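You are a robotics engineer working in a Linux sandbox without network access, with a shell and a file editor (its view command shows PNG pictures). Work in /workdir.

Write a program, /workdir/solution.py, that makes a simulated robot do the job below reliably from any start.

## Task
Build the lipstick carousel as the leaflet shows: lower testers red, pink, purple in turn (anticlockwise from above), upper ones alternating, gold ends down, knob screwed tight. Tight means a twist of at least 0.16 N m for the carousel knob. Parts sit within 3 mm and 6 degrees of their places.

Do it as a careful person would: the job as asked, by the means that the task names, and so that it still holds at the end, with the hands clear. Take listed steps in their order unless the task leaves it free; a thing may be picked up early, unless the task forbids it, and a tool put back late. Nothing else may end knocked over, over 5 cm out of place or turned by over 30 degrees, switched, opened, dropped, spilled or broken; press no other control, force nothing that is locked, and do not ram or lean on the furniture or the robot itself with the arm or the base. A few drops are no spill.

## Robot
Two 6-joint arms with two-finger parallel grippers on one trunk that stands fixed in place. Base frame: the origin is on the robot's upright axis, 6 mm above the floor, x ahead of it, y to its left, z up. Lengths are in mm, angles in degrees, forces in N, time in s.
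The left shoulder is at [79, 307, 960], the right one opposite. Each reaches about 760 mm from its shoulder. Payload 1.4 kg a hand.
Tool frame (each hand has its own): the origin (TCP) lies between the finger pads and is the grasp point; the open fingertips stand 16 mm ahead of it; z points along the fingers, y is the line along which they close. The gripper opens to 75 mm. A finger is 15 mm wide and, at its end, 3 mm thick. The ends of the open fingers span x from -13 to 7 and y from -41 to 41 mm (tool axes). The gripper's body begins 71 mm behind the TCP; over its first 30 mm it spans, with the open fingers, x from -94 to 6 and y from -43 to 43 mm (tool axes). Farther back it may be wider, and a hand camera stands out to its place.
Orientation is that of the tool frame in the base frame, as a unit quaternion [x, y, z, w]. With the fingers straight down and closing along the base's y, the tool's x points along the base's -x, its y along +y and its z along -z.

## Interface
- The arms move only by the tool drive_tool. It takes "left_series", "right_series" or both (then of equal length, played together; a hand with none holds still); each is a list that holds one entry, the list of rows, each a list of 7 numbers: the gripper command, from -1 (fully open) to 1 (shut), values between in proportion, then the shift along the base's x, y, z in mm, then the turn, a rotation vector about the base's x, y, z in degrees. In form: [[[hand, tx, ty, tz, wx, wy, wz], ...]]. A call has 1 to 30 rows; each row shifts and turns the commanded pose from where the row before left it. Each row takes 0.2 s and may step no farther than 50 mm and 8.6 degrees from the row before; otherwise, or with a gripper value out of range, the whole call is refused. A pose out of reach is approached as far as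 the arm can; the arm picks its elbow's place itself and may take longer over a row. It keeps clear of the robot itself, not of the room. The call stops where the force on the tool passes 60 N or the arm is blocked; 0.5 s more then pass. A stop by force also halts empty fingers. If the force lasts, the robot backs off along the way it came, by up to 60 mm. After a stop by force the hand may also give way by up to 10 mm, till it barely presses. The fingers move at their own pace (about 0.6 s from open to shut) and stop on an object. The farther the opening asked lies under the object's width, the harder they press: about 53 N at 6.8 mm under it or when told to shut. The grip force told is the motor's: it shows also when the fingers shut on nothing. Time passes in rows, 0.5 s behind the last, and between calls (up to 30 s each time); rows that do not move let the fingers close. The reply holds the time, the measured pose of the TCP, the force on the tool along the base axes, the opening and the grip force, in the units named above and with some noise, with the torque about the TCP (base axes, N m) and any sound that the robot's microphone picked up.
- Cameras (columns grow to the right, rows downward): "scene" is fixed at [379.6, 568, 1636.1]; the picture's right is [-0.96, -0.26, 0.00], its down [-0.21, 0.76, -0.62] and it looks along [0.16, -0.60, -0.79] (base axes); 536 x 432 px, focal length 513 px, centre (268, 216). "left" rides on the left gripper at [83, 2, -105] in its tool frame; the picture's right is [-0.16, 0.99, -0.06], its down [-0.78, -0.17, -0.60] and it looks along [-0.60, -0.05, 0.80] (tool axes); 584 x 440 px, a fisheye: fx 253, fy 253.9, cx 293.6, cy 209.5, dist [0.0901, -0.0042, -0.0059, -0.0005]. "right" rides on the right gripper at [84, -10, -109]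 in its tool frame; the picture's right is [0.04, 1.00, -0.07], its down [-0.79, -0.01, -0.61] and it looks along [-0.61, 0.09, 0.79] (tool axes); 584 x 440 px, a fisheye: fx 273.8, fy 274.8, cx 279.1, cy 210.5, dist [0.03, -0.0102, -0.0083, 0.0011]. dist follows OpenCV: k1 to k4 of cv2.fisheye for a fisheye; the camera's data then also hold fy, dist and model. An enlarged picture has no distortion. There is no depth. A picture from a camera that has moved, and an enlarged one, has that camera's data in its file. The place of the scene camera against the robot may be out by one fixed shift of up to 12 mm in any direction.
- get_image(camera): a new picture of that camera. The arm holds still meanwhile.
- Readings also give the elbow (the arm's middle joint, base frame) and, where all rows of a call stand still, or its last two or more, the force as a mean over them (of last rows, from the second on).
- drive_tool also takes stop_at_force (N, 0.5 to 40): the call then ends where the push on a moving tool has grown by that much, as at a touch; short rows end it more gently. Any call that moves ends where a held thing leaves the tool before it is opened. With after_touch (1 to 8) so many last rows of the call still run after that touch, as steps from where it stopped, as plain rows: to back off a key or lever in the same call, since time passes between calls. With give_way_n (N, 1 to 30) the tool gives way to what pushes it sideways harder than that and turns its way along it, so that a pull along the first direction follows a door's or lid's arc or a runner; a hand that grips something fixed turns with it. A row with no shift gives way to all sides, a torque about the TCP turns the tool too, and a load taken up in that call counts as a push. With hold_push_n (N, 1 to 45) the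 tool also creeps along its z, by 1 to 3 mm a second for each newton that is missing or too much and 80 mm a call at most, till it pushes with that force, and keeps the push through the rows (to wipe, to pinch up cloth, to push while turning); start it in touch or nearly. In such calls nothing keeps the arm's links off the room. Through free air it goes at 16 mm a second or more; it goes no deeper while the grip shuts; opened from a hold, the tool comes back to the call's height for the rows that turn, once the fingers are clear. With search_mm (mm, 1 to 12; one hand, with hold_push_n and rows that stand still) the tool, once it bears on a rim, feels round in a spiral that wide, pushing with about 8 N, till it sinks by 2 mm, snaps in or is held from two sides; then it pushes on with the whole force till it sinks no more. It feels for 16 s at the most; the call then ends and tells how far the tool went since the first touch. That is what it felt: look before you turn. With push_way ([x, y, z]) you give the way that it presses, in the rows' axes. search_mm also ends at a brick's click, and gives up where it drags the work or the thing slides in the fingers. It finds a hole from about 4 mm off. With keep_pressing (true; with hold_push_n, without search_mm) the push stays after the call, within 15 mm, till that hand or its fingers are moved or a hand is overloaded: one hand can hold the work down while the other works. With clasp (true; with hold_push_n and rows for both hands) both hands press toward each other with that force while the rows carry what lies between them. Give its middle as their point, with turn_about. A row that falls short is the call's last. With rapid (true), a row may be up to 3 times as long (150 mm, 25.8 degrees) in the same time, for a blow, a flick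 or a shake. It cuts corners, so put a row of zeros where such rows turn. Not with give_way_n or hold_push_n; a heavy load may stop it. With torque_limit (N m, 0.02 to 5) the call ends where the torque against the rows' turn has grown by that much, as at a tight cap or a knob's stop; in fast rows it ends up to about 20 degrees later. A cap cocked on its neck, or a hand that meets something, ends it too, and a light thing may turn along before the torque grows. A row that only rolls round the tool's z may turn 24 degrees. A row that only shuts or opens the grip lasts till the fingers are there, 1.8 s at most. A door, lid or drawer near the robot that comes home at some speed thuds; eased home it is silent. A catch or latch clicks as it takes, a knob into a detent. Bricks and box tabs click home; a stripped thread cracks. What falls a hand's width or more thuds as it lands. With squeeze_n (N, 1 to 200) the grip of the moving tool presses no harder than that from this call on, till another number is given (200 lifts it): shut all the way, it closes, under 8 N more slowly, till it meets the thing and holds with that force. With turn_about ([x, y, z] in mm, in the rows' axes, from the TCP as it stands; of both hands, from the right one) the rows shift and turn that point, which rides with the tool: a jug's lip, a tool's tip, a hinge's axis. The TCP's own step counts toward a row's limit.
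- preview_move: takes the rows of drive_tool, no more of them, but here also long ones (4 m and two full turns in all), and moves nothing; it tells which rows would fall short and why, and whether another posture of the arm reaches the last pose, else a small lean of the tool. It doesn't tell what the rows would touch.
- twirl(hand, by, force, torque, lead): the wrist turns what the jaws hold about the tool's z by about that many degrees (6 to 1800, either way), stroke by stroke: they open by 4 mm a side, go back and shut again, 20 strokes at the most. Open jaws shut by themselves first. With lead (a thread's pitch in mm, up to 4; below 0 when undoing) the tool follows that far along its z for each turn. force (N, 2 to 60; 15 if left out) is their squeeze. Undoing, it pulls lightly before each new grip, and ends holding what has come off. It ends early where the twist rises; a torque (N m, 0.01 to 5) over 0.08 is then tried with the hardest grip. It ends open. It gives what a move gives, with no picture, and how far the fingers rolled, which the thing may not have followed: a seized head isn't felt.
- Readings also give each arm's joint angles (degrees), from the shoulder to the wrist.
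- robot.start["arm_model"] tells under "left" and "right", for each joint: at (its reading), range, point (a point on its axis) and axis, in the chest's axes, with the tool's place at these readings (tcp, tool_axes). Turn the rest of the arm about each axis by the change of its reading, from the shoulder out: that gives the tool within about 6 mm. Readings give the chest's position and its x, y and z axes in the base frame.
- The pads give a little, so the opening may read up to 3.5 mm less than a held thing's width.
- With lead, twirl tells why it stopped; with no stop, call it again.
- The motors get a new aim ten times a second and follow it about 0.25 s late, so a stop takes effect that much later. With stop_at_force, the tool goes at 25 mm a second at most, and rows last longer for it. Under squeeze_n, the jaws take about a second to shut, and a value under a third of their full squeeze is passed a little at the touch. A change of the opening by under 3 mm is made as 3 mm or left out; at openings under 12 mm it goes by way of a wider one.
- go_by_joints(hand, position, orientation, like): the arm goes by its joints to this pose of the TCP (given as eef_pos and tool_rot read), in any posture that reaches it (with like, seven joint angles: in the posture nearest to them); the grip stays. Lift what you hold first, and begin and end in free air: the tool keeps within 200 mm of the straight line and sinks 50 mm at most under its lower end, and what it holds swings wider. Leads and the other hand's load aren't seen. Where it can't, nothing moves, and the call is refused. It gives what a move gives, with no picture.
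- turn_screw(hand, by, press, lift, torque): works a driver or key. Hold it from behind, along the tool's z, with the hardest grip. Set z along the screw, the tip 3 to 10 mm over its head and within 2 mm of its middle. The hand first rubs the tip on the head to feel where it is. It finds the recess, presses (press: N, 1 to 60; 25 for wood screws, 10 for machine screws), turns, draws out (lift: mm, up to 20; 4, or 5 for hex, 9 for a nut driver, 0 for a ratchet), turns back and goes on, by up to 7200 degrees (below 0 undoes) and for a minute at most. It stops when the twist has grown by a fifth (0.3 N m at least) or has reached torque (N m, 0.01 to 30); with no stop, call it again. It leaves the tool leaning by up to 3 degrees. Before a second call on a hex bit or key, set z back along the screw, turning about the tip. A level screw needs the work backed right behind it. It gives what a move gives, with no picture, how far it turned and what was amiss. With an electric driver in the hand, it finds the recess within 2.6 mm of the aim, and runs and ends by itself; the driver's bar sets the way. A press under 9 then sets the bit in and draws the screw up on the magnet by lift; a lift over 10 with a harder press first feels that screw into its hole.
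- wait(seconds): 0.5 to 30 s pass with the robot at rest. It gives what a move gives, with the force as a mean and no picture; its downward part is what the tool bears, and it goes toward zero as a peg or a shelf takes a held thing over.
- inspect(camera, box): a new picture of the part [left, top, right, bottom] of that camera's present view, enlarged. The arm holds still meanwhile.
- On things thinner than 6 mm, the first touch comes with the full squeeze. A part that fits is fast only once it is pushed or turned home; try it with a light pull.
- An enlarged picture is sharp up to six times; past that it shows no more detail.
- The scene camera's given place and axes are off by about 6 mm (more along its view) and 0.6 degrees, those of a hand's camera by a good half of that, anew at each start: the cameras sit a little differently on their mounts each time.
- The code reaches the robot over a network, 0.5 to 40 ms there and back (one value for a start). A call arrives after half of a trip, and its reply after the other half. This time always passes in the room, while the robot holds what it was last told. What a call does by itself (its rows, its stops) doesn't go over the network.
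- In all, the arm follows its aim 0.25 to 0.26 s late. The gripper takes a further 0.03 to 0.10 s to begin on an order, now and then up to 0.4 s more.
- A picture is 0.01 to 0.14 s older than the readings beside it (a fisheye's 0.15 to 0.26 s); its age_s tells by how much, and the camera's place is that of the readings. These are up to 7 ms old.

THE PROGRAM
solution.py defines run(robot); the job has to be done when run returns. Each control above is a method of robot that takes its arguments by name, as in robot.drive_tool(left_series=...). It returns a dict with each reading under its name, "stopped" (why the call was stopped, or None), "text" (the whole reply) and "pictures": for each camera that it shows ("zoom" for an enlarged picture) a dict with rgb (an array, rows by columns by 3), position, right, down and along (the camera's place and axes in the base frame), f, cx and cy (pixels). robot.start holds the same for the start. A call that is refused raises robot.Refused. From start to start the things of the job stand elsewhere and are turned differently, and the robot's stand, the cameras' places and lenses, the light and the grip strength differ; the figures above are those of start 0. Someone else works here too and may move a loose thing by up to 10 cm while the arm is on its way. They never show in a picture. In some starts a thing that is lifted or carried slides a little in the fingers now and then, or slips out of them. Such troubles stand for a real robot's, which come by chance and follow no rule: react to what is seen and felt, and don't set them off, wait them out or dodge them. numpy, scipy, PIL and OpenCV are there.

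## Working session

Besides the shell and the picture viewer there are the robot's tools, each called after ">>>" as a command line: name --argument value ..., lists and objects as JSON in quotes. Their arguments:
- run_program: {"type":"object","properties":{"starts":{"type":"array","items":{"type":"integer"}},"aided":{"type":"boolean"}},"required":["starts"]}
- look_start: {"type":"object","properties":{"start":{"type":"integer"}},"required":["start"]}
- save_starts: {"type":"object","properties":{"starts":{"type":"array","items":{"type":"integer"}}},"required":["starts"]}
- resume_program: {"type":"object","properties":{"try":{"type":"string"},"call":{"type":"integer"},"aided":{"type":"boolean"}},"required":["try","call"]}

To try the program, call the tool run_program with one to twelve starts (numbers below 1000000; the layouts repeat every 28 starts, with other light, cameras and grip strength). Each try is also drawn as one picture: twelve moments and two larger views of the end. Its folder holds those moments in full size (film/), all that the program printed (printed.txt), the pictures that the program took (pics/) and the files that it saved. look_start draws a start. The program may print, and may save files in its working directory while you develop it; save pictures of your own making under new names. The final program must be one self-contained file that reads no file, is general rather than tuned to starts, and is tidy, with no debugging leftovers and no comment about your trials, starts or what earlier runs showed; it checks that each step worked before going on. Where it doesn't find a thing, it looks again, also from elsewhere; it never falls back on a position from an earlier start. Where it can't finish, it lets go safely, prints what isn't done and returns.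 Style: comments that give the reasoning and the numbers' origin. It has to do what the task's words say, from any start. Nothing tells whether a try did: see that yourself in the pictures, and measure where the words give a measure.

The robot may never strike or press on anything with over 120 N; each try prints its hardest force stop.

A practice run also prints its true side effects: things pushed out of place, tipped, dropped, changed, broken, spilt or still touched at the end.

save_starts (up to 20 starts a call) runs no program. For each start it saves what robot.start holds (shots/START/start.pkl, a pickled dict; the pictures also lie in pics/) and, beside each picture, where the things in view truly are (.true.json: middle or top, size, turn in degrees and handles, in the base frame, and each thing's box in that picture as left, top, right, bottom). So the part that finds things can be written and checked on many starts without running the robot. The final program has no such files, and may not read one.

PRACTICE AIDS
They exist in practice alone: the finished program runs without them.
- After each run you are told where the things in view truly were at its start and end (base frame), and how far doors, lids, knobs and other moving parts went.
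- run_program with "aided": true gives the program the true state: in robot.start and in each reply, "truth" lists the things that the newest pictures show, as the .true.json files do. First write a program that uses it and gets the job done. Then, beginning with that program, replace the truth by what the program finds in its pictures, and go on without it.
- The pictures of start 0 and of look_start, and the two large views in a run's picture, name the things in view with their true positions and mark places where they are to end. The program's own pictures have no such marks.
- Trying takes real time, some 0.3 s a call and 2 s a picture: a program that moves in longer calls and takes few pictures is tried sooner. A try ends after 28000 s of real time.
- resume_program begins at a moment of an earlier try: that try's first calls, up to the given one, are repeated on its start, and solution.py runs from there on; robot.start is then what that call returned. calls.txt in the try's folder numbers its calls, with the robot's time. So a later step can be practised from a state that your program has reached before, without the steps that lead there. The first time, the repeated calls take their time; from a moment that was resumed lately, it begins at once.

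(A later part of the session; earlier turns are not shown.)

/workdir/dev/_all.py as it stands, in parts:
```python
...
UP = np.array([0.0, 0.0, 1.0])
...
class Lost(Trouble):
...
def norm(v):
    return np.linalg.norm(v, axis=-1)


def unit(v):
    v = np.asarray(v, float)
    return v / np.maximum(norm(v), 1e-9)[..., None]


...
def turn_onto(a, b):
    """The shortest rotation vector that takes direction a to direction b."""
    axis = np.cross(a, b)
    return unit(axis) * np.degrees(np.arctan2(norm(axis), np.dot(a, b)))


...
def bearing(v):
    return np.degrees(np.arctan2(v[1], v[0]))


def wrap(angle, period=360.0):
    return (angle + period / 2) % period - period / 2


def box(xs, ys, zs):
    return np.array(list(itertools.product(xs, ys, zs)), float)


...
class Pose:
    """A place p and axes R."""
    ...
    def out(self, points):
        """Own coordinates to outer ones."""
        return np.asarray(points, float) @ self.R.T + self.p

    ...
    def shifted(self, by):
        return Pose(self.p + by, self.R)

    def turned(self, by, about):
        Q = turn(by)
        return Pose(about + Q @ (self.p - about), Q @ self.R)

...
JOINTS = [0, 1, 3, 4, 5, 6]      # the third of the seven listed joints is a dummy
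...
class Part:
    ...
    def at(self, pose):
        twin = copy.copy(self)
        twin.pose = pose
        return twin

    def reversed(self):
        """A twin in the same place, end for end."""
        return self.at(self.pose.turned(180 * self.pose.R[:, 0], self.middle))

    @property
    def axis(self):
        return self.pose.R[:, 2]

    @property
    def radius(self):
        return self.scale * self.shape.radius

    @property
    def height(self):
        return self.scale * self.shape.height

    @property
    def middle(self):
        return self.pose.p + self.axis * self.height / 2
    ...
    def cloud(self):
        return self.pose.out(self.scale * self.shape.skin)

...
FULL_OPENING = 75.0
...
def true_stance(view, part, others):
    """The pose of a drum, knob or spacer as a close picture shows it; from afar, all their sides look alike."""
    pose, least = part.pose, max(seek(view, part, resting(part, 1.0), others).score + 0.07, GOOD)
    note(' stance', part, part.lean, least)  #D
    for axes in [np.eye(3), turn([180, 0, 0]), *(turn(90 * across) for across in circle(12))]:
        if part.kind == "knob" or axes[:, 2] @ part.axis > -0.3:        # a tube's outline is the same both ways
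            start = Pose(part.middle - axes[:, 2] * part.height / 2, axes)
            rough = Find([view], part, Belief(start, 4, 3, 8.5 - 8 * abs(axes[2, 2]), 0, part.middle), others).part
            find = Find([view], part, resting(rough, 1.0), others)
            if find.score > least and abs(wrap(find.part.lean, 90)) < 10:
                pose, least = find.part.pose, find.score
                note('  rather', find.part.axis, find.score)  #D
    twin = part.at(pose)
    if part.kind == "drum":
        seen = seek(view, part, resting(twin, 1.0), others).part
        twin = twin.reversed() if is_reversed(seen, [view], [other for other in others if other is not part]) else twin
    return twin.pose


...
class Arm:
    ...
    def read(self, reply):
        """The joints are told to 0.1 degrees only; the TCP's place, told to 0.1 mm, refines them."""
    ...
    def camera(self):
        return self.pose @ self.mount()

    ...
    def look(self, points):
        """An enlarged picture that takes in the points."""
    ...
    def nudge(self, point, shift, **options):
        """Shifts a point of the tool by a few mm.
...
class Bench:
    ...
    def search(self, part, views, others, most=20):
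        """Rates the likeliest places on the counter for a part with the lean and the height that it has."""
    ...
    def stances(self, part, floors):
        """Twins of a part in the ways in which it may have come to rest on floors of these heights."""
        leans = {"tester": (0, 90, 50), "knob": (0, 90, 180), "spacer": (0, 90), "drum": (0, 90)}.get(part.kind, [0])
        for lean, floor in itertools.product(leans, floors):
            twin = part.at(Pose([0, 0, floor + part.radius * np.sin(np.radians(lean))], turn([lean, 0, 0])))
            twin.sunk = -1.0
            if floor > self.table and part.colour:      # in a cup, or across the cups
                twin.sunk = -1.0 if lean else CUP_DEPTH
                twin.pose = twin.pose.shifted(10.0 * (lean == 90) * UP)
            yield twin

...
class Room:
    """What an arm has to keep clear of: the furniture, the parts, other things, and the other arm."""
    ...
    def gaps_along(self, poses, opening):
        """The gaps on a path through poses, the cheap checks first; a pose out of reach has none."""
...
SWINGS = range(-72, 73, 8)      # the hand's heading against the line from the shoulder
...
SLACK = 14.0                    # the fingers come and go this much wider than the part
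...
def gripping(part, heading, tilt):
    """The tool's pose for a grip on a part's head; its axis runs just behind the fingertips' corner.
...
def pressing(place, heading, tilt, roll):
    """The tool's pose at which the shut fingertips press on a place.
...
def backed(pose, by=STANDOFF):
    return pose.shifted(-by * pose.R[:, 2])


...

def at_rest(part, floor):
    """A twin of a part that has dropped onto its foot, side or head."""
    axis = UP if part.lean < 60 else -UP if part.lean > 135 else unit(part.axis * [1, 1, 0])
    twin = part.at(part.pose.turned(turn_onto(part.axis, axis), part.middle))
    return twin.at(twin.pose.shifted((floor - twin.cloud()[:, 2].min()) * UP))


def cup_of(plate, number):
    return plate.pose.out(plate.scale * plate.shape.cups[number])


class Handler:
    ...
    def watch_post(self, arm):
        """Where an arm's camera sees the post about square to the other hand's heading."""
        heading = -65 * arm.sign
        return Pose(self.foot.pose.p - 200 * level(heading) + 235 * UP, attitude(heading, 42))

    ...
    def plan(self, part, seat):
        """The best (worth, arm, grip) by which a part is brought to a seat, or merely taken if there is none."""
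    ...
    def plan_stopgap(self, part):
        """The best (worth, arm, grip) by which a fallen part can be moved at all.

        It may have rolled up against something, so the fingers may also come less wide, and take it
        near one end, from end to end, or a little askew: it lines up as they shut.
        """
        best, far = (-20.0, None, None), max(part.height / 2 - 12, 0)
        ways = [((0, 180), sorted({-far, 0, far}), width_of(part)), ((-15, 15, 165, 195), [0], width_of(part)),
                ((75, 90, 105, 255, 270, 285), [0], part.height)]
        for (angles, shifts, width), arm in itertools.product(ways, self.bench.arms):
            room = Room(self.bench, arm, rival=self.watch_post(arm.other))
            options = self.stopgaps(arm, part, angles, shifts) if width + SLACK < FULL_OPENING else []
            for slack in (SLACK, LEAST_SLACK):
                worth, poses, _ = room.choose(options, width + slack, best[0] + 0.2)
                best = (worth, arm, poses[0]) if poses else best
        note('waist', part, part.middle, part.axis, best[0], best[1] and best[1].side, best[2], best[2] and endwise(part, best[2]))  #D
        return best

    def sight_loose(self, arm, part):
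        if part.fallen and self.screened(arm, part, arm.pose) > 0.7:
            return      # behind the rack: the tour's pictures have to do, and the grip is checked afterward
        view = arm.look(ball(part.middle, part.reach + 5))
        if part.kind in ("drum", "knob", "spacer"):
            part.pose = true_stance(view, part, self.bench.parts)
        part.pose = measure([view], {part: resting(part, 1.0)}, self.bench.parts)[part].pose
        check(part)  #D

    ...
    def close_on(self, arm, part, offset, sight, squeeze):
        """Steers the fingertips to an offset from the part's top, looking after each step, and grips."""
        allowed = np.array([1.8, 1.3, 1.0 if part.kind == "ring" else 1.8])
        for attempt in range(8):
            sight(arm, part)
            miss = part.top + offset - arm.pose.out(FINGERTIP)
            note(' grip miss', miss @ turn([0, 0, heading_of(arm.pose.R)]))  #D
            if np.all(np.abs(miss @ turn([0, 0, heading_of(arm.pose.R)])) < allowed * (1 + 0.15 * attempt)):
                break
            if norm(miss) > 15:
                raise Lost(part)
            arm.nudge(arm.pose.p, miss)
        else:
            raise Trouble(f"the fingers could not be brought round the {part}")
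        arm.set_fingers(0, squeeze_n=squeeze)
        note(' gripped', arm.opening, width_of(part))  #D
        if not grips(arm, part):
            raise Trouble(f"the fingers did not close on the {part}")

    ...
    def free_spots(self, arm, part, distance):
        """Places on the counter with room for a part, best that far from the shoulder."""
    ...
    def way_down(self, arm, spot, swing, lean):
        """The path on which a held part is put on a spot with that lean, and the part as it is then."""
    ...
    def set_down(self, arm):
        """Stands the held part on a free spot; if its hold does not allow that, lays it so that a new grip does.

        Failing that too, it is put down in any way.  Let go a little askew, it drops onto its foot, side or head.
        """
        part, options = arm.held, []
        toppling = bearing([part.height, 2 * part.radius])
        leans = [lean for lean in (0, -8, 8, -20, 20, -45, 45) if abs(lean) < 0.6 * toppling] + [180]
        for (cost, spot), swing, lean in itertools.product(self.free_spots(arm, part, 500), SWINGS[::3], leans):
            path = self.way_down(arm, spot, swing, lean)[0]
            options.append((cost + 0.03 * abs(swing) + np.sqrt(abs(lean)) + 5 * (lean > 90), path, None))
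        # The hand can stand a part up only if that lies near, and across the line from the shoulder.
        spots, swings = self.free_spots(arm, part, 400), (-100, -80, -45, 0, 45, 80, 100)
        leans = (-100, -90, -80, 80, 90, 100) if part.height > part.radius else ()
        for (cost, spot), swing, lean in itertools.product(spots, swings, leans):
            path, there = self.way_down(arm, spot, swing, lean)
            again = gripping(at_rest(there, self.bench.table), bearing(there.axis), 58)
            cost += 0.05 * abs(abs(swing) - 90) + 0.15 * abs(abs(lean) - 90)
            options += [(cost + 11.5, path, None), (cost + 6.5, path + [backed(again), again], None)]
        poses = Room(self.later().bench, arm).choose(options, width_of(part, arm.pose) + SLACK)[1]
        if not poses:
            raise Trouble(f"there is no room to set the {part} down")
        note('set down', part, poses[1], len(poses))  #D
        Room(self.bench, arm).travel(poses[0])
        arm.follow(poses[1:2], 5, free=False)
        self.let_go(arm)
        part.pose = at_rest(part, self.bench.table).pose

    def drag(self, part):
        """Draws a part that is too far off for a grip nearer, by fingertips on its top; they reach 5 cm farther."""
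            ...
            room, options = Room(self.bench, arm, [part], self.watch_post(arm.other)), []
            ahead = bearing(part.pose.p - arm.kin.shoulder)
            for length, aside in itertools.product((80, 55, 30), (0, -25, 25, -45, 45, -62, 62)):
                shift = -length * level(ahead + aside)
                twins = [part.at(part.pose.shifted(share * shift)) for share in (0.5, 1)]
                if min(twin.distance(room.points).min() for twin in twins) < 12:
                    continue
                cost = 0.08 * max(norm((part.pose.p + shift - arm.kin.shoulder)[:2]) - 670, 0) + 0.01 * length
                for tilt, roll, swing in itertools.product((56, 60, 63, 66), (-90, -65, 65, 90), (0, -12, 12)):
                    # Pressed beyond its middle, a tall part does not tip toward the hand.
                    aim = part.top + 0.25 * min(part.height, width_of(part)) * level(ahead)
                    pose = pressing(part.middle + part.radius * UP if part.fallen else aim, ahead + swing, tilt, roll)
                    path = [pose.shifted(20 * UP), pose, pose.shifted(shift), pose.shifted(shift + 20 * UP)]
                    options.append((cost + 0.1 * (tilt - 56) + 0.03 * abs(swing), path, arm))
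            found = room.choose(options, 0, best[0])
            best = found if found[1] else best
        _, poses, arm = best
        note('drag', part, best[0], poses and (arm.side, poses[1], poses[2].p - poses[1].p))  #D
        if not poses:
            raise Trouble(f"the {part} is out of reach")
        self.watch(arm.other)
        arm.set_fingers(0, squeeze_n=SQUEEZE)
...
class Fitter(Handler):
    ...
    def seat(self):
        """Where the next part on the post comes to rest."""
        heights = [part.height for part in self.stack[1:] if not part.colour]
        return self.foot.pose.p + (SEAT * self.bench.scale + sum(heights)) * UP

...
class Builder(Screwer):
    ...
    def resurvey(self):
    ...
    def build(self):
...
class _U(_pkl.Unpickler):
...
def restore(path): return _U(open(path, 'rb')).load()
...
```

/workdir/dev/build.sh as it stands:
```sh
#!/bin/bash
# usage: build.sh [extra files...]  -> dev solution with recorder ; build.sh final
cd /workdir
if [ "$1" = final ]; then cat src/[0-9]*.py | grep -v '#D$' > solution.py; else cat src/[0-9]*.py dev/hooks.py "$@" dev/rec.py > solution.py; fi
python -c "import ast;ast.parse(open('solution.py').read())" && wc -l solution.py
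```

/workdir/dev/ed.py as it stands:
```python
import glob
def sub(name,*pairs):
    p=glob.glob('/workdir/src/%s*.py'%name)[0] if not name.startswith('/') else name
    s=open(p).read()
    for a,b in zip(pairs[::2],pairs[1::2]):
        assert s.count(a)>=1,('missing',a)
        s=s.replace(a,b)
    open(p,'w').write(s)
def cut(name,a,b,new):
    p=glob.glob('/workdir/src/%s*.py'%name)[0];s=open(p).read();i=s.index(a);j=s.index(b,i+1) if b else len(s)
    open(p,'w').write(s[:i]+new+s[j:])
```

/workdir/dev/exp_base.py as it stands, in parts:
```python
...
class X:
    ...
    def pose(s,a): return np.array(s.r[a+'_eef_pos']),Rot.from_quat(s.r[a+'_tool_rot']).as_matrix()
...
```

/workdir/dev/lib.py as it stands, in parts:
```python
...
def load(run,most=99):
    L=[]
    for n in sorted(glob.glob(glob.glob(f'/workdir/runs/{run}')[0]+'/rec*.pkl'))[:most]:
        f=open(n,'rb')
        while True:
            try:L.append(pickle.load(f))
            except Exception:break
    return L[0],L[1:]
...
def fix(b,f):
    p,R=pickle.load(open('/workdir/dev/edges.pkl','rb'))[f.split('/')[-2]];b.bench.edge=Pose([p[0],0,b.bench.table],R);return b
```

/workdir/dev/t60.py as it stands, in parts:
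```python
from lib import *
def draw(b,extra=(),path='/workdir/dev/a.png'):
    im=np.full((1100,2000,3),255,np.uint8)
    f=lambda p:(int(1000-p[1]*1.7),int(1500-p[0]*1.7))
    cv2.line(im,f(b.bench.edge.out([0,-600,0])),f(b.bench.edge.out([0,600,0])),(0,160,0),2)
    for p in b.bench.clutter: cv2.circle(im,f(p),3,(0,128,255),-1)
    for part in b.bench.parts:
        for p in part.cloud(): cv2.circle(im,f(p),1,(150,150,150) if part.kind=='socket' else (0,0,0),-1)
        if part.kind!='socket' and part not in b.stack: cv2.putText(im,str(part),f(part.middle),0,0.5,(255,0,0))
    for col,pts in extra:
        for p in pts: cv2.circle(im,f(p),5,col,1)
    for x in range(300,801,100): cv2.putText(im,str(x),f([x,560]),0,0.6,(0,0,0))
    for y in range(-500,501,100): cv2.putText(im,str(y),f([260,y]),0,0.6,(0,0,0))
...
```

View /workdir/dev/a.png

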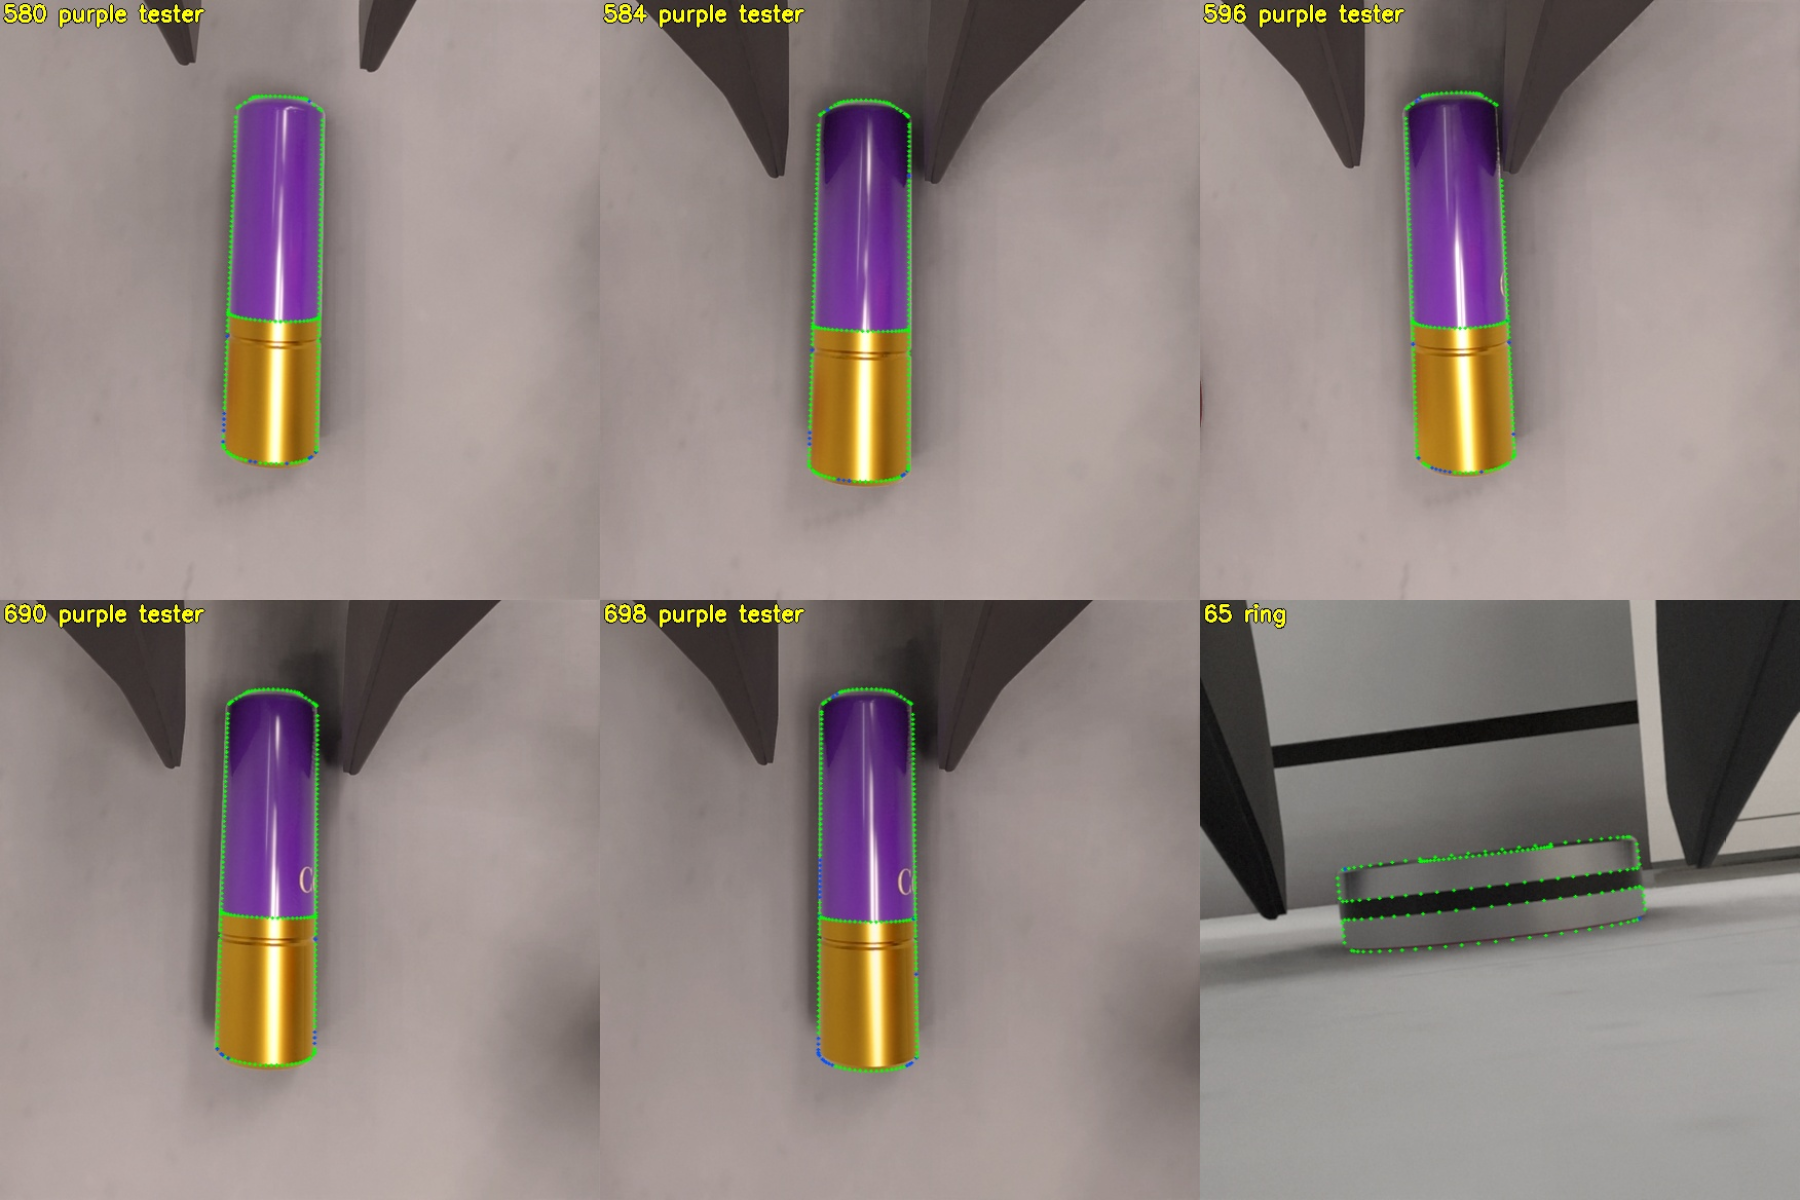

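```bash
cd /workdir; python - <<'E'
import glob,re
for f in sorted(glob.glob('runs/03[2-9]*/log.txt')+glob.glob('runs/04*/log.txt')):
    L=open(f).read().split('\n');mv='';ms=[];what=''
    for l in L:
        if ' plan ' in l or ' waist ' in l: what=l.split('[')[0]
        if '  move' in l: mv=l
        if 'grip miss' in l: ms.append(float(l.split()[-1][:-1]))
        if 'gripped' in l or 'brought round' in l:
            m=re.search(r'([\d.]+) *\] h(\S+) t(\S+)>.*F \[(.*?)\]',mv)
            if m and (float(m[3])<-15 and 'tester' in what or 'brought' in l): print(f[5:-8],what,'z',m[1],'t',m[3],'F',m[4],ms,l[-14:])
            ms=[]
        if 'TROUBLE' in l: ms=[]
E
```

```text
042_start124 48: plan ring  z 747.6 t 56.5 F -2.00 -0.30 1.60 [-5.51, -1.36, -2.61, -4.14, -3.54, -2.74, -2.73, -2.78] round the ring
042_start125 1023: plan brown tester  z 761.4 t -21.1 F -0.10 1.00 0.50 [-2.12, -1.44] ed 17.10 17.40
042_start126 512: plan purple tester  z 761.1 t -23.6 F -2.50 0.90 0.20 [-2.3, -2.11, -2.23] ed 17.30 17.83
042_start126 577: plan purple tester  z 761.9 t -31.4 F -1.10 -1.80 4.40 [-4.33, -4.49, -5.79, -6.31, -5.91, -6.23, -6.69, -6.91]  purple tester
042_start126 683: plan purple tester  z 761.2 t -30.4 F -1.80 -1.90 3.80 [-3.37, -3.2, -3.39, -3.84, -4.04, -4.46, -4.77, -4.83]  purple tester
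042_start126 754: plan purple tester  z 761.1 t -20.9 F -0.10 -0.30 3.30 [-2.25, -2.41, -2.45, -2.47] ed 17.30 17.83
042_start128 846: waist purple tester  z 743.9 t 34.0 F 0.70 -0.80 2.10 [-3.85, 3.4, -4.02, 3.47, -0.93, 3.5, 2.77, -8.96]  purple tester
042_start128 985: waist purple tester  z 744. t 34.2 F -3.20 -0.40 3.50 [-3.62, 3.54, -10.26, -0.42, -0.29, -0.37, -0.26, -0.33]  purple tester
042_start128 1108: waist purple tester  z 752.8 t 35.3 F 0.50 0.00 0.10 [-5.43, 3.66, 1.69, -3.01, 2.99, 3.15, -4.38, 2.33]  purple tester
042_start129 493: plan purple tester  z 770.1 t -24.9 F 0.60 0.10 -0.50 [-0.92] ed 19.20 19.76
042_start129 567: plan purple tester  z 767.2 t -35.1 F -1.10 1.00 -0.10 [1.15, 1.05] ed 19.20 19.76
042_start130 353: plan purple tester  z 753.7 t -22.7 F -0.10 -1.40 -0.10 [-1.82, -1.77, -1.69, -1.66, -1.5, -1.43] ed 19.60 20.11
042_start130 443: plan purple tester  z 749.4 t -34.3 F -1.70 1.70 -0.10 [-1.91, -1.03] ed 19.60 20.11
042_start131 920: plan brown tester  z 761.2 t -34.2 F 1.50 -2.30 4.50 [-3.35, -3.84, -4.51, -4.7, -4.98, -4.42, -4.41, -5.49] e brown tester
042_start131 1007: plan brown tester  z 759.3 t -32.8 F 0.50 -0.10 0.60 [-1.23] ed 16.70 17.21
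042_start132 417: plan purple tester  z 751.3 t -19.9 F 2.20 3.30 -0.80 [0.37, -0.12] ed 17.10 17.70
042_start132 480: plan purple tester  z 750.3 t -24.9 F -2.00 -0.30 0.60 [-0.07, -0.05] ed 17.10 17.70
```

```bash
cd /workdir/dev; python - <<'E'
from ed import *
sub('80','''            if norm(miss) > 15:
                raise Lost(part)
            arm.nudge(arm.pose.p, miss)
''','''            if norm(miss) > 15:
                raise Lost(part)
            height = arm.pose.p[2]
            arm.nudge(arm.pose.p, miss)
            if part.fallen and miss[2] < -2 and arm.pose.p[2] > height - 1:     # the fingertips stand on the counter
                allowed = np.array([3.0, 1.5, 4.5])
''')
E
cat > t64.py <<'E'
from lib import *
import t60
f=sys.argv[1];b=fix(restore('/workdir/runs/'+f),f);part=b.part;b.side=0
print(part.pose.p,b.foot.pose.p)
b.watch=lambda a:1/0;t=time.time()
try: b.drag(part)
except Exception as e: print(repr(e))
print(time.time()-t)
t60.draw(b)
E
python t64.py 042_start132/ck_650.pkl
```

```text
[648.9   38.69 733.79] [537.96  53.74 734.76]
 drag ring -20.00 None
Trouble('the ring is out of reach')
2.324500799179077
```

View /workdir/dev/a.png

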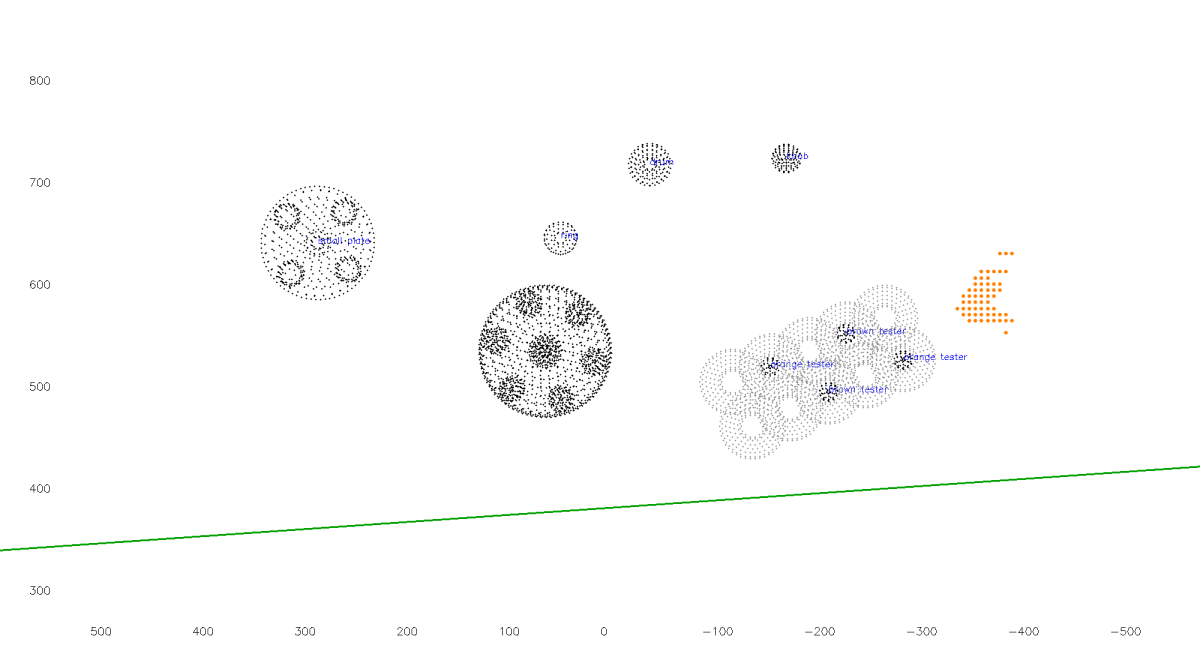

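```bash
cd /workdir/dev; cat > t65.py <<'E'
from lib import *
f='042_start132/ck_650.pkl';b=fix(restore('/workdir/runs/'+f),f);part=b.part;b.side=0
for arm in b.bench.arms:
    room=Room(b.bench,arm,[part],b.watch_post(arm.other));ahead=bearing(part.pose.p-arm.kin.shoulder)
    for tilt,roll,swing in itertools.product((35,42,50,56,62,68),(-90,-65,-35,0,35,65,90),range(-60,61,12)):
        p=pressing(part.top,ahead+swing,tilt,roll);g=min(room.gaps_along([p.shifted(20*UP),p],0))
        if g>0.5: print('press',arm.side,tilt,roll,swing,round(g,1))
    for tilt,swing in itertools.product(range(10,62,4),range(-72,73,8)):
        p=gripping(part,ahead+swing,tilt);g=min(room.gaps_along([p,backed(p)],42))
        if g>-3 and g: print('grip',arm.side,tilt,swing,round(g,1))
E
python t65.py
```

```text
press left 50 -65 -36 1.3
press left 56 -65 -36 1.3
grip left 10 16 -1.7
grip left 14 16 -2.3
grip left 14 32 -0.0
grip left 18 32 -0.0
grip left 22 -8 -2.2
grip left 22 16 -1.9
grip left 26 -8 -1.6
grip left 26 0 -2.5
grip left 26 8 -2.5
grip left 26 32 -0.2
grip left 30 -40 -2.7
grip left 30 -8 -3.0
grip left 34 -48 -0.0
grip left 34 -24 -2.6
grip left 34 -16 -0.1
grip left 34 64 -0.5
grip left 38 -48 -0.0
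grip left 42 -48 -0.0
grip left 46 -48 -0.0
grip left 50 -48 -0.3
grip left 54 -64 -1.1
grip left 54 -56 -1.1
grip left 54 -48 -1.3
press right 56 35 24 0.8
press right 56 65 24 5.8
press right 62 65 24 3.5
grip right 14 -48 -0.5
grip right 18 -64 -0.5
grip right 18 -56 -0.8
grip right 18 -16 -0.3
grip right 18 -8 -0.3
grip right 22 -56 -2.3
grip right 26 -56 -0.8
grip right 30 -56 -1.6
grip right 30 -24 -2.7
grip right 34 -72 -0.7
grip right 34 -56 -2.3
grip right 34 24 -2.1
grip right 38 -8 -2.3
grip right 38 24 -2.2
grip right 42 24 -2.2
grip right 46 24 -2.2
grip right 50 24 -2.2
```

```bash
cd /workdir/dev; python - <<'E'
from ed import *
sub('20','''    @property
    def axis(self):''','''    @property
    def reversible(self):
        """Whether both ends are alike."""
        return self.kind in ("ring", "spacer")

    @property
    def axis(self):''')
cut('80','def at_rest','def cup_of','''def toppling(part):
    """The lean at which a part balances on the edge of its underside."""
    return bearing([part.height, 2 * part.radius])


def at_rest(part, floor):
    """A twin of a part that has dropped onto its foot, side or head."""
    part = part.reversed() if part.reversible and part.lean > 180 - toppling(part) else part
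    on_end = abs(wrap(part.lean, 180)) < toppling(part)
    twin = part.at(part.pose.turned(turn_onto(part.axis, unit(part.axis * (UP if on_end else 1 - UP))), part.middle))
    return twin.at(twin.pose.shifted((floor - twin.cloud()[:, 2].min()) * UP))


''')
sub('80','''        toppling = bearing([part.height, 2 * part.radius])
        leans = [lean for lean in (0, -8, 8, -20, 20, -45, 45) if abs(lean) < 0.6 * toppling] + [180]
        for (cost, spot), swing, lean in itertools.product(self.free_spots(arm, part, 500), SWINGS[::3], leans):
            path = self.way_down(arm, spot, swing, lean)[0]
            options.append((cost + 0.03 * abs(swing) + np.sqrt(abs(lean)) + 5 * (lean > 90), path, None))
''','''        leans = [lean for lean in (0, -8, 8, -20, 20, -45, 45, -58, 58) if abs(lean) < 0.8 * toppling(part)]
        leans += [180 + lean for lean in leans if part.reversible or lean == 0]
        for (cost, spot), swing, lean in itertools.product(self.free_spots(arm, part, 500), SWINGS[::3], leans):
            cost += 0.03 * abs(swing) + np.sqrt(abs(wrap(lean, 180))) + 18 * (lean > 90 and not part.reversible)
            options.append((cost, self.way_down(arm, spot, swing, lean)[0], None))
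''',
"if width + SLACK < FULL_OPENING else []","if part.radius < width < FULL_OPENING - SLACK else []",
'''        if part.kind in ("drum", "knob", "spacer"):
''','''        if part.kind in ("drum", "knob", "spacer") or part.kind == "ring" and part.fallen:
''',
'''                for tilt, roll, swing in itertools.product((56, 60, 63, 66), (-90, -65, 65, 90), (0, -12, 12)):
''','''                for tilt, roll, swing in box((50, 56, 60, 63, 66), (-90, -65, 65, 90), range(-48, 49, 12)):
''',"0.1 * (tilt - 56)","0.1 * abs(tilt - 56)")
sub('30','''"""The pose of a drum, knob or spacer as a close picture shows it; from afar, all their sides look alike."""''','''"""The pose of a part of one paint as a close picture shows it; from afar, all its sides look alike."""''')
sub('60','''        leans = {"tester": (0, 90, 50), "knob": (0, 90, 180), "spacer": (0, 90), "drum": (0, 90)}.get(part.kind, [0])
''','''        leans = {"tester": (0, 90, 50), "knob": (0, 90, 180)}.get(part.kind, [0] if len(part.shape.cups) else (0, 90))
''')
E
python t64.py 042_start132/ck_650.pkl; grep -l "resurvey\|find_again" t*.py; cat $(grep -l "resurvey\|find_again" t*.py | tail -1); cat rec.py; grep -n "DROP\|again ring\|CHECKP" ../runs/042_start12[69]/log.txt | tail -50 | cut -c1-150 | grep -A3 "DROP ring"
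```

```text
[648.9   38.69 733.79] [537.96  53.74 734.76]
 drag ring 3.29 (right <[644.1  29.7 753.3] h6.9 t36.2> [1.00 -29.98 0.00])
ZeroDivisionError('division by zero')
8.016385793685913
t41.py
from lib import *
run,c0,c1=sys.argv[1],int(sys.argv[2]),int(sys.argv[3])
st,L=load(run)
b=restore(f'/workdir/runs/{run}/ck_{c0}.pkl');B=b.bench
class R: pass
rb=R();V=[]
for a in B.arms:a.robot=rb;a.held=None
for name,k,r in L[c0:c1]:
    if name=='inspect':
        rb.inspect=lambda **k:r;a=getattr(B,k['camera']);V.append(a.look(a.camera.out([[0,0,1]])))
    elif name!='get_image':
        for a in B.arms:a.read(r)
V=V[-18:]
B.steady_tour=lambda:V
b.resurvey()
print(b.part.middle,b.part.axis)
if b.part.fallen:
    for b.side in (0,24,-24): b.plan_waist(b.part)


# ---------------- development recorder (not in the final program) ----------------
import pickle as _pk, time as _tm, traceback as _tb
np.set_printoptions(precision=2, suppress=True, linewidth=170)
class _Rec:
    def __init__(s, robot):
        s._r = robot; s.start = robot.start; s.Refused = robot.Refused; s.n = 0; s.truth = None
        s.f = open('rec.pkl', 'wb'); _pk.dump(dict(robot.start), s.f); s.last = robot.start
    def __getattr__(s, name):
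        fn = getattr(s._r, name)
        def call(**k):
            r = fn(**k); s.n += 1
            if name not in ('inspect','get_image'): s.last = r
            else: s.truth = r.get('truth')
            if 'heard' in r['text']: note('HEARD', r['text'].split('heard')[1][:60].strip(), {k: v for k, v in r.items() if 'hear' in k or 'sound' in k})
            _pk.dump((name, k, dict(r)), s.f); s.f.flush()
            if s.f.tell() > 35e6: s.f = open('rec_%04d.pkl' % s.n, 'wb')
            return r
        return call
_run = run
def run(robot):
    global REC
    _LOG[0] = open('log.txt', 'w'); REC = _Rec(robot); t = _tm.time(); c = _tm.process_time()
    try: _run(REC)
    except Exception: note(_tb.format_exc()); print(_tb.format_exc().strip().split('\n')[-1])
    import resource; print('real %.0f cpu %.0f MB %d' % (_tm.time() - t, _tm.process_time() - c, resource.getrusage(0).ru_maxrss / 1000))
../runs/042_start126/log.txt:1354:849: DROP ring 7 [599.84 233.02 857.83]
../runs/042_start126/log.txt:1356:849: CHECKPOINT 1196.40
../runs/042_start126/log.txt:1486:906: again ring None
../runs/042_start126/log.txt:1488:906: CHECKPOINT 1291.70
--
../runs/042_start129/log.txt:1200:680: DROP ring 8 [655.11 157.72 910.37]
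../runs/042_start129/log.txt:1202:680: CHECKPOINT 962.00
../runs/042_start129/log.txt:1353:779: again ring None
../runs/042_start129/log.txt:1355:779: CHECKPOINT 1114.10
```

```bash
cd /workdir/dev; cat > t66.py <<'E'
from lib import *
run,c0,c1=sys.argv[1],int(sys.argv[2]),int(sys.argv[3])
st,L=load(run)
f=f'/workdir/runs/{run}/ck_{c0}.pkl';b=fix(restore(f),f);B=b.bench
class R: pass
rb=R();V=[]
for a in B.arms:a.robot=rb;a.held=None
for name,k,r in L[c0:c1]:
    if name=='inspect':
        rb.inspect=lambda **k:r;a=getattr(B,k['camera']);v=a.look(a.camera.out([[0,0,1]]))
        if k['box'][2]-k['box'][0]>380: V.append(v)
        for t in r.get('truth',[]):
            if 'ring' in t['name'] and abs(t['tilt']-90)<30: T=t
    elif name!='get_image':
        for a in B.arms:a.read(r)
V=V[-18:];print(T)
B.steady_tour=lambda:V
b.resurvey()
print(b.part.middle,b.part.axis)
for b.side in (0,24,-24): b.plan(b.part,b.seat());b.plan_stopgap(b.part)
E
python t66.py 042_start126 849 906 | grep -v "candidate [^r]" | tail -22 & python t66.py 042_start129 779 831 | grep -v "candidate [^r]"| tail -22; wait
```

```text
   candidate ring [333.35 -316.25 775.86] 0.01 0.22 0.22
   candidate ring [760.74 313.91 775.27] 0.00 0.08 0.08
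   candidate ring [482.09 232.91 773.91] 0.01 0.30 0.30
   candidate ring [605.97 293.85 756.75] 90.11 0.66 0.61
   candidate ring [710.16 404.30 756.98] 45.00 0.60 0.00
   candidate ring [735.65 283.64 758.92] 129.39 0.65 0.00
   candidate ring [605.84 293.93 757.01] 90.02 0.66 0.60
   candidate ring [708.13 400.38 759.37] 133.33 0.68 0.00
   candidate ring [734.44 284.36 760.12] 129.62 0.65 0.00
   candidate ring [600.92 301.02 766.97] 89.70 0.57 0.53
   candidate ring [801.67 102.15 770.74] 84.90 0.37 0.34
   candidate ring [771.63 -540.48 774.16] 130.44 0.46 0.00
   candidate ring [802.98 101.40 786.06] 70.65 0.51 0.00
   candidate ring [750.28 -544.64 788.60] 126.86 0.54 0.00
   candidate ring [785.27 195.50 786.04] 113.79 0.43 0.00
 again ring ([605.97 293.85 756.75] [0.37 -0.93 -0.00] None)
[605.97 293.85 756.75] [ 0.37 -0.93 -0.  ]
 plan ring [604.39 297.81 756.76] 1.00 left <[604.  283.1 766. ] h-68.3 t-22.1>
 waist ring [605.97 293.85 756.75] [0.37 -0.93 -0.00] 5.55 left <[603.5 300.1 767.3] h-68.2 t35.0> False
 plan ring [604.39 297.81 756.76] 1.72 left <[604.  283.1 766. ] h-68.3 t-22.1>
 waist ring [605.97 293.85 756.75] [0.37 -0.93 -0.00] 5.82 left <[600.9 301.8 765. ] h-68.2 t50.0> False
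 waist ring [605.97 293.85 756.75] [0.37 -0.93 -0.00] 5.82 left <[602.6 295.4 768.7] h111.8 t-10.0> FalseTraceback (most recent call last):
  File "/workdir/dev/t66.py", line 16, in <module>
    V=V[-18:];print(T)
                    ^
NameError: name 'T' is not defined. Did you mean: 't'?
```

```bash
cd /workdir/dev; sed -i "s/^rb=R();V=\[\]/rb=R();V=[];T=set()/; s/if 'ring' in t\['name'\] and abs(t\['tilt'\]-90)<30: T=t/if 'ring' in t['name']: T.add((tuple(t['centre']),t['tilt'],t['yaw']))/" t66.py; (python t66.py 042_start126 849 906 | head -1) & python t66.py 042_start129 779 831 | grep -v "candidate [^r]" > /tmp/o.txt; wait; head -1 /tmp/o.txt; tail -22 /tmp/o.txt; cd ..; sed -n 1200,1355p runs/042_start129/log.txt | grep -v "move\|find\|candidate" | cut -c1-200
```

```text
{((505.0, 6.0, 762.0), 0, -115.0), ((606.0, 293.0, 756.0), 90, -158.0)}
{((763.0, 119.0, 765.0), 138, -83.0), ((571.0, -5.0, 774.0), 0, -56.0)}
   candidate ring [326.68 98.17 789.03] 0.01 0.15 0.15
   candidate ring [332.87 -316.15 789.02] 0.01 0.34 0.34
   candidate ring [343.23 -65.92 788.64] 0.00 0.19 0.19
   candidate ring [325.46 237.14 788.66] 0.00 0.20 0.20
   candidate ring [794.59 214.12 788.47] 0.01 0.09 0.09
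   candidate ring [463.37 -181.00 788.88] 0.01 0.22 0.22
   candidate ring [335.49 29.68 788.82] 0.01 0.34 0.34
   candidate ring [581.10 251.91 788.99] 0.01 0.28 0.28
   candidate ring [476.43 -252.48 788.25] 0.01 0.27 0.27
   candidate ring [509.26 1.18 789.17] 0.01 0.39 0.39
   candidate ring [776.97 335.47 773.24] 87.36 0.39 0.36
   candidate ring [784.69 292.27 781.60] 91.74 0.39 0.36
   candidate ring [751.95 112.41 770.98] 112.98 0.38 0.00
   candidate ring [773.68 336.90 776.05] 86.14 0.40 0.37
   candidate ring [767.86 93.75 772.97] 76.20 0.45 0.00
   candidate ring [766.99 69.32 780.45] 93.75 0.38 0.35
   candidate ring [743.83 149.56 797.53] 104.22 0.29 0.00
   candidate ring [733.23 98.97 788.88] 91.02 0.34 0.31
   candidate ring [795.53 -535.08 799.25] 79.24 0.55 0.00
   candidate ring [630.85 218.33 790.93] 89.86 0.23 0.21
   candidate ring [711.97 160.25 816.95] 96.89 0.34 0.31
   candidate ring [779.09 -530.69 811.39] 78.69 0.47 0.00
680: DROP ring 8 [655.11 157.72 910.37]
680: TROUBLE the held thing left the tool
680: CHECKPOINT 962.00
681: stack 0.82 0.82 [-1.27 0.27 0.06 0.18 -0.14 0.03]
728: overview change (0.02 0.19)
770: overview change (0.01 0.03)
770: stack 0.61 0.61 [-0.91 -1.98 0.34 0.32 0.06 0.28]
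772: closer ring 0.51 0.37
775: closer ring 0.41 0.39
778: closer ring 0.40 0.38
779: again ring None
779: TROUBLE the ring is not seen where it should be
779: CHECKPOINT 1114.10Traceback (most recent call last):
  File "/workdir/dev/t66.py", line 18, in <module>
    b.resurvey()
    ~~~~~~~~~~^^
  File "/workdir/dev/_all.py", line 2589, in resurvey
    self.find_stack(views)
    ~~~~~~~~~~~~~~~^^^^^^^
  File "/workdir/dev/_all.py", line 2580, in find_stack
    ratings = [(here.score, here.part)] + (bench.search(disc, views, others, 3) if here.score < GOOD else [])
                                           ~~~~~~~~~~~~^^^^^^^^^^^^^^^^^^^^^^^^
  File "/workdir/dev/_all.py", line 1473, in search
    ratings.append(self.rate(trial, views, others))
                   ~~~~~~~~~^^^^^^^^^^^^^^^^^^^^^^
  File "/workdir/dev/_all.py", line 1460, in rate
    note('  candidate', part, find.part.middle, find.part.lean, find.score, score)  #D
    ~~~~^^^^^^^^^^^^^^^^^^^^^^^^^^^^^^^^^^^^^^^^^^^^^^^^^^^^^^^^^^^^^^^^^^^^^^^^^^
  File "/workdir/dev/_all.py", line 2687, in note
    if _LOG[0] is not False: print(('%d:' % r.n) if r else '', *map(_fmt, a), file=_LOG[0], flush=True)
                             ~~~~~^^^^^^^^^^^^^^^^^^^^^^^^^^^^^^^^^^^^^^^^^^^^^^^^^^^^^^^^^^^^^^^^^^^^^
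BrokenPipeError: [Errno 32] Broken pipe
Exception ignored on flushing sys.stdout:
BrokenPipeError: [Errno 32] Broken pipe
Traceback (most recent call last):
  File "/workdir/dev/_all.py", line 1117, in drive
    reply = self.robot.drive_tool(**{self.side + "_series": [rows[first:first + 30]]}, **options)
            ^^^^^^^^^^^^^^^^^^^^^
AttributeError: 'R' object has no attribute 'drive_tool'

During handling of the above exception, another exception occurred:

Traceback (most recent call last):
  File "/workdir/dev/t66.py", line 18, in <module>
    b.resurvey()
    ~~~~~~~~~~^^
  File "/workdir/dev/_all.py", line 2593, in resurvey
    if self.part in bench.find_again(loose, self.part, views, floors):
                    ~~~~~~~~~~~~~~~~^^^^^^^^^^^^^^^^^^^^^^^^^^^^^^^^^
  File "/workdir/dev/_all.py", line 1605, in find_again
    twin = self.settle(ratings[part], views, others)
  File "/workdir/dev/_all.py", line 1482, in settle
    Room(self, view.arm).travel(view.arm.kin.truth(view.reading))
    ~~~~~~~~~~~~~~~~~~~~~~~~~~~^^^^^^^^^^^^^^^^^^^^^^^^^^^^^^^^^^
  File "/workdir/dev/_all.py", line 1758, in travel
    self.arm.move(postures)
    ~~~~~~~~~~~~~^^^^^^^^^^
  File "/workdir/dev/_all.py", line 1142, in move
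    self.drive(commands[1:], **options)
    ~~~~~~~~~~^^^^^^^^^^^^^^^^^^^^^^^^^
  File "/workdir/dev/_all.py", line 1118, in drive
    except self.robot.Refused as refusal:
           ^^^^^^^^^^^^^^^^^^
AttributeError: 'R' object has no attribute 'Refused'
```

```bash
cd /workdir; cat > dev/multi.sh <<'E'
#!/bin/bash
# multi.sh extra RUN:CALL ...   embeds several checkpoints, chosen by the arm's pose
cd /workdir; X=$1; shift
python - "$@" <<'P'
import sys,base64,zlib,pickle
E=pickle.load(open('dev/edges.pkl','rb'));C=[]
for a in sys.argv[1:]:
    r,n=a.split(':');e=E.get(r)
    C.append((int(n),e and (e[0].tolist(),e[1].tolist()),base64.b64encode(zlib.compress(open(f'runs/{r}/ck_{n}.pkl','rb').read())).decode()))
open('/tmp/res.py','w').write(f'''
def run(robot):
    import base64,zlib,io
    C=[(n,e,_U(io.BytesIO(zlib.decompress(base64.b64decode(s)))).load()) for n,e,s in {C!r}]
    robot.n,e,b=min(C,key=lambda c:sum(norm(a.reading.joints-np.array(robot.start[a.side+"_joint angles"])[JOINTS]) for a in c[2].bench.arms))
    if e: b.bench.edge=Pose([e[0][0],0,b.bench.table],e[1])
    globals().get('experiment',Builder.build)(b)
''')
P
dev/build.sh /tmp/res.py $X
E
chmod +x dev/multi.sh; cat > dev/x_two.py <<'E'

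def experiment(b):
    n,step=len(b.stack),Builder.step
    Builder.step=lambda s: step(s) or len(s.stack)>n
    b.build();print('mounted',b.stack[-1])
E
dev/multi.sh dev/x_two.py 042_start126:849 042_start132:650 042_start128:614
```

```text
2766 solution.py
```

>>> resume_program --try "042_start128" --call 614 --aided true

```text
start 128: the program ran to its end; ended at 959 s after 45 calls; force stops 0; side effects: none; picture: runs/043_start128/film.png
truly, at the start (base frame, mm): carousel foot middle [581.0, -19.0, 844.0], turned -68.0 degrees; thrust ring middle [608.0, 96.0, 736.0], turned -64.0 degrees; thrust ring middle [661.0, 366.0, 736.0], turned -115.0 degrees; large carousel plate middle [629.0, 215.0, 750.0], turned -84.0 degrees; spacer tube middle [506.0, 350.0, 757.0], turned -87.0 degrees; small carousel plate middle [478.0, 154.0, 750.0], turned -102.0 degrees; sign drum middle [747.0, -30.0, 755.0], turned -143.0 degrees; red lipstick tester middle [504.0, -295.0, 772.0], turned -28.0 degrees; pink lipstick tester middle [550.0, -250.0, 772.0], turned -152.0 degrees; purple lipstick tester middle [500.0, -165.0, 772.0], turned -130.0 degrees; red lipstick tester middle [547.0, -163.0, 772.0], turned 26.0 degrees; pink lipstick tester middle [501.0, -208.0, 772.0], turned -89.0 degrees; purple lipstick tester middle [552.0, -337.0, 772.0], turned -45.0 degrees; orange lipstick tester middle [549.0, -207.0, 772.0], turned -134.0 degrees; brown lipstick tester middle [502.0, -251.0, 772.0], turned -48.0 degrees; orange lipstick tester middle [505.0, -338.0, 772.0], turned 110.0 degrees
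truly, at the end (base frame, mm): carousel foot middle [581.0, -19.0, 844.0], turned -68.0 degrees; thrust ring middle [661.0, 366.0, 736.0], turned -115.0 degrees; large carousel plate middle [581.0, -20.0, 778.0], turned 45.0 degrees; spacer tube middle [506.0, 350.0, 757.0], turned -87.0 degrees; small carousel plate middle [478.0, 154.0, 750.0], turned -102.0 degrees; sign drum middle [477.0, 39.0, 755.0], turned -151.0 degrees; red lipstick tester middle [619.0, 18.0, 800.0], turned 155.0 degrees; pink lipstick tester middle [549.0, -250.0, 772.0], turned -152.0 degrees; purple lipstick tester middle [633.0, -34.0, 800.0], turned 11.0 degrees; red lipstick tester middle [543.0, -58.0, 800.0], turned 37.0 degrees; pink lipstick tester middle [595.0, -72.0, 800.0], turned -3.0 degrees; purple lipstick tester middle [529.0, -6.0, 800.0], turned 66.0 degrees; orange lipstick tester middle [548.0, -207.0, 772.0], turned -134.0 degrees; brown lipstick tester middle [502.0, -252.0, 772.0], turned -48.0 degrees; orange lipstick tester middle [504.0, -339.0, 772.0], turned 111.0 degrees; brown lipstick tester middle [551.0, -294.0, 772.0], turned -31.0 degrees
mounted purple tester
real 64 cpu 6 MB 199
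```

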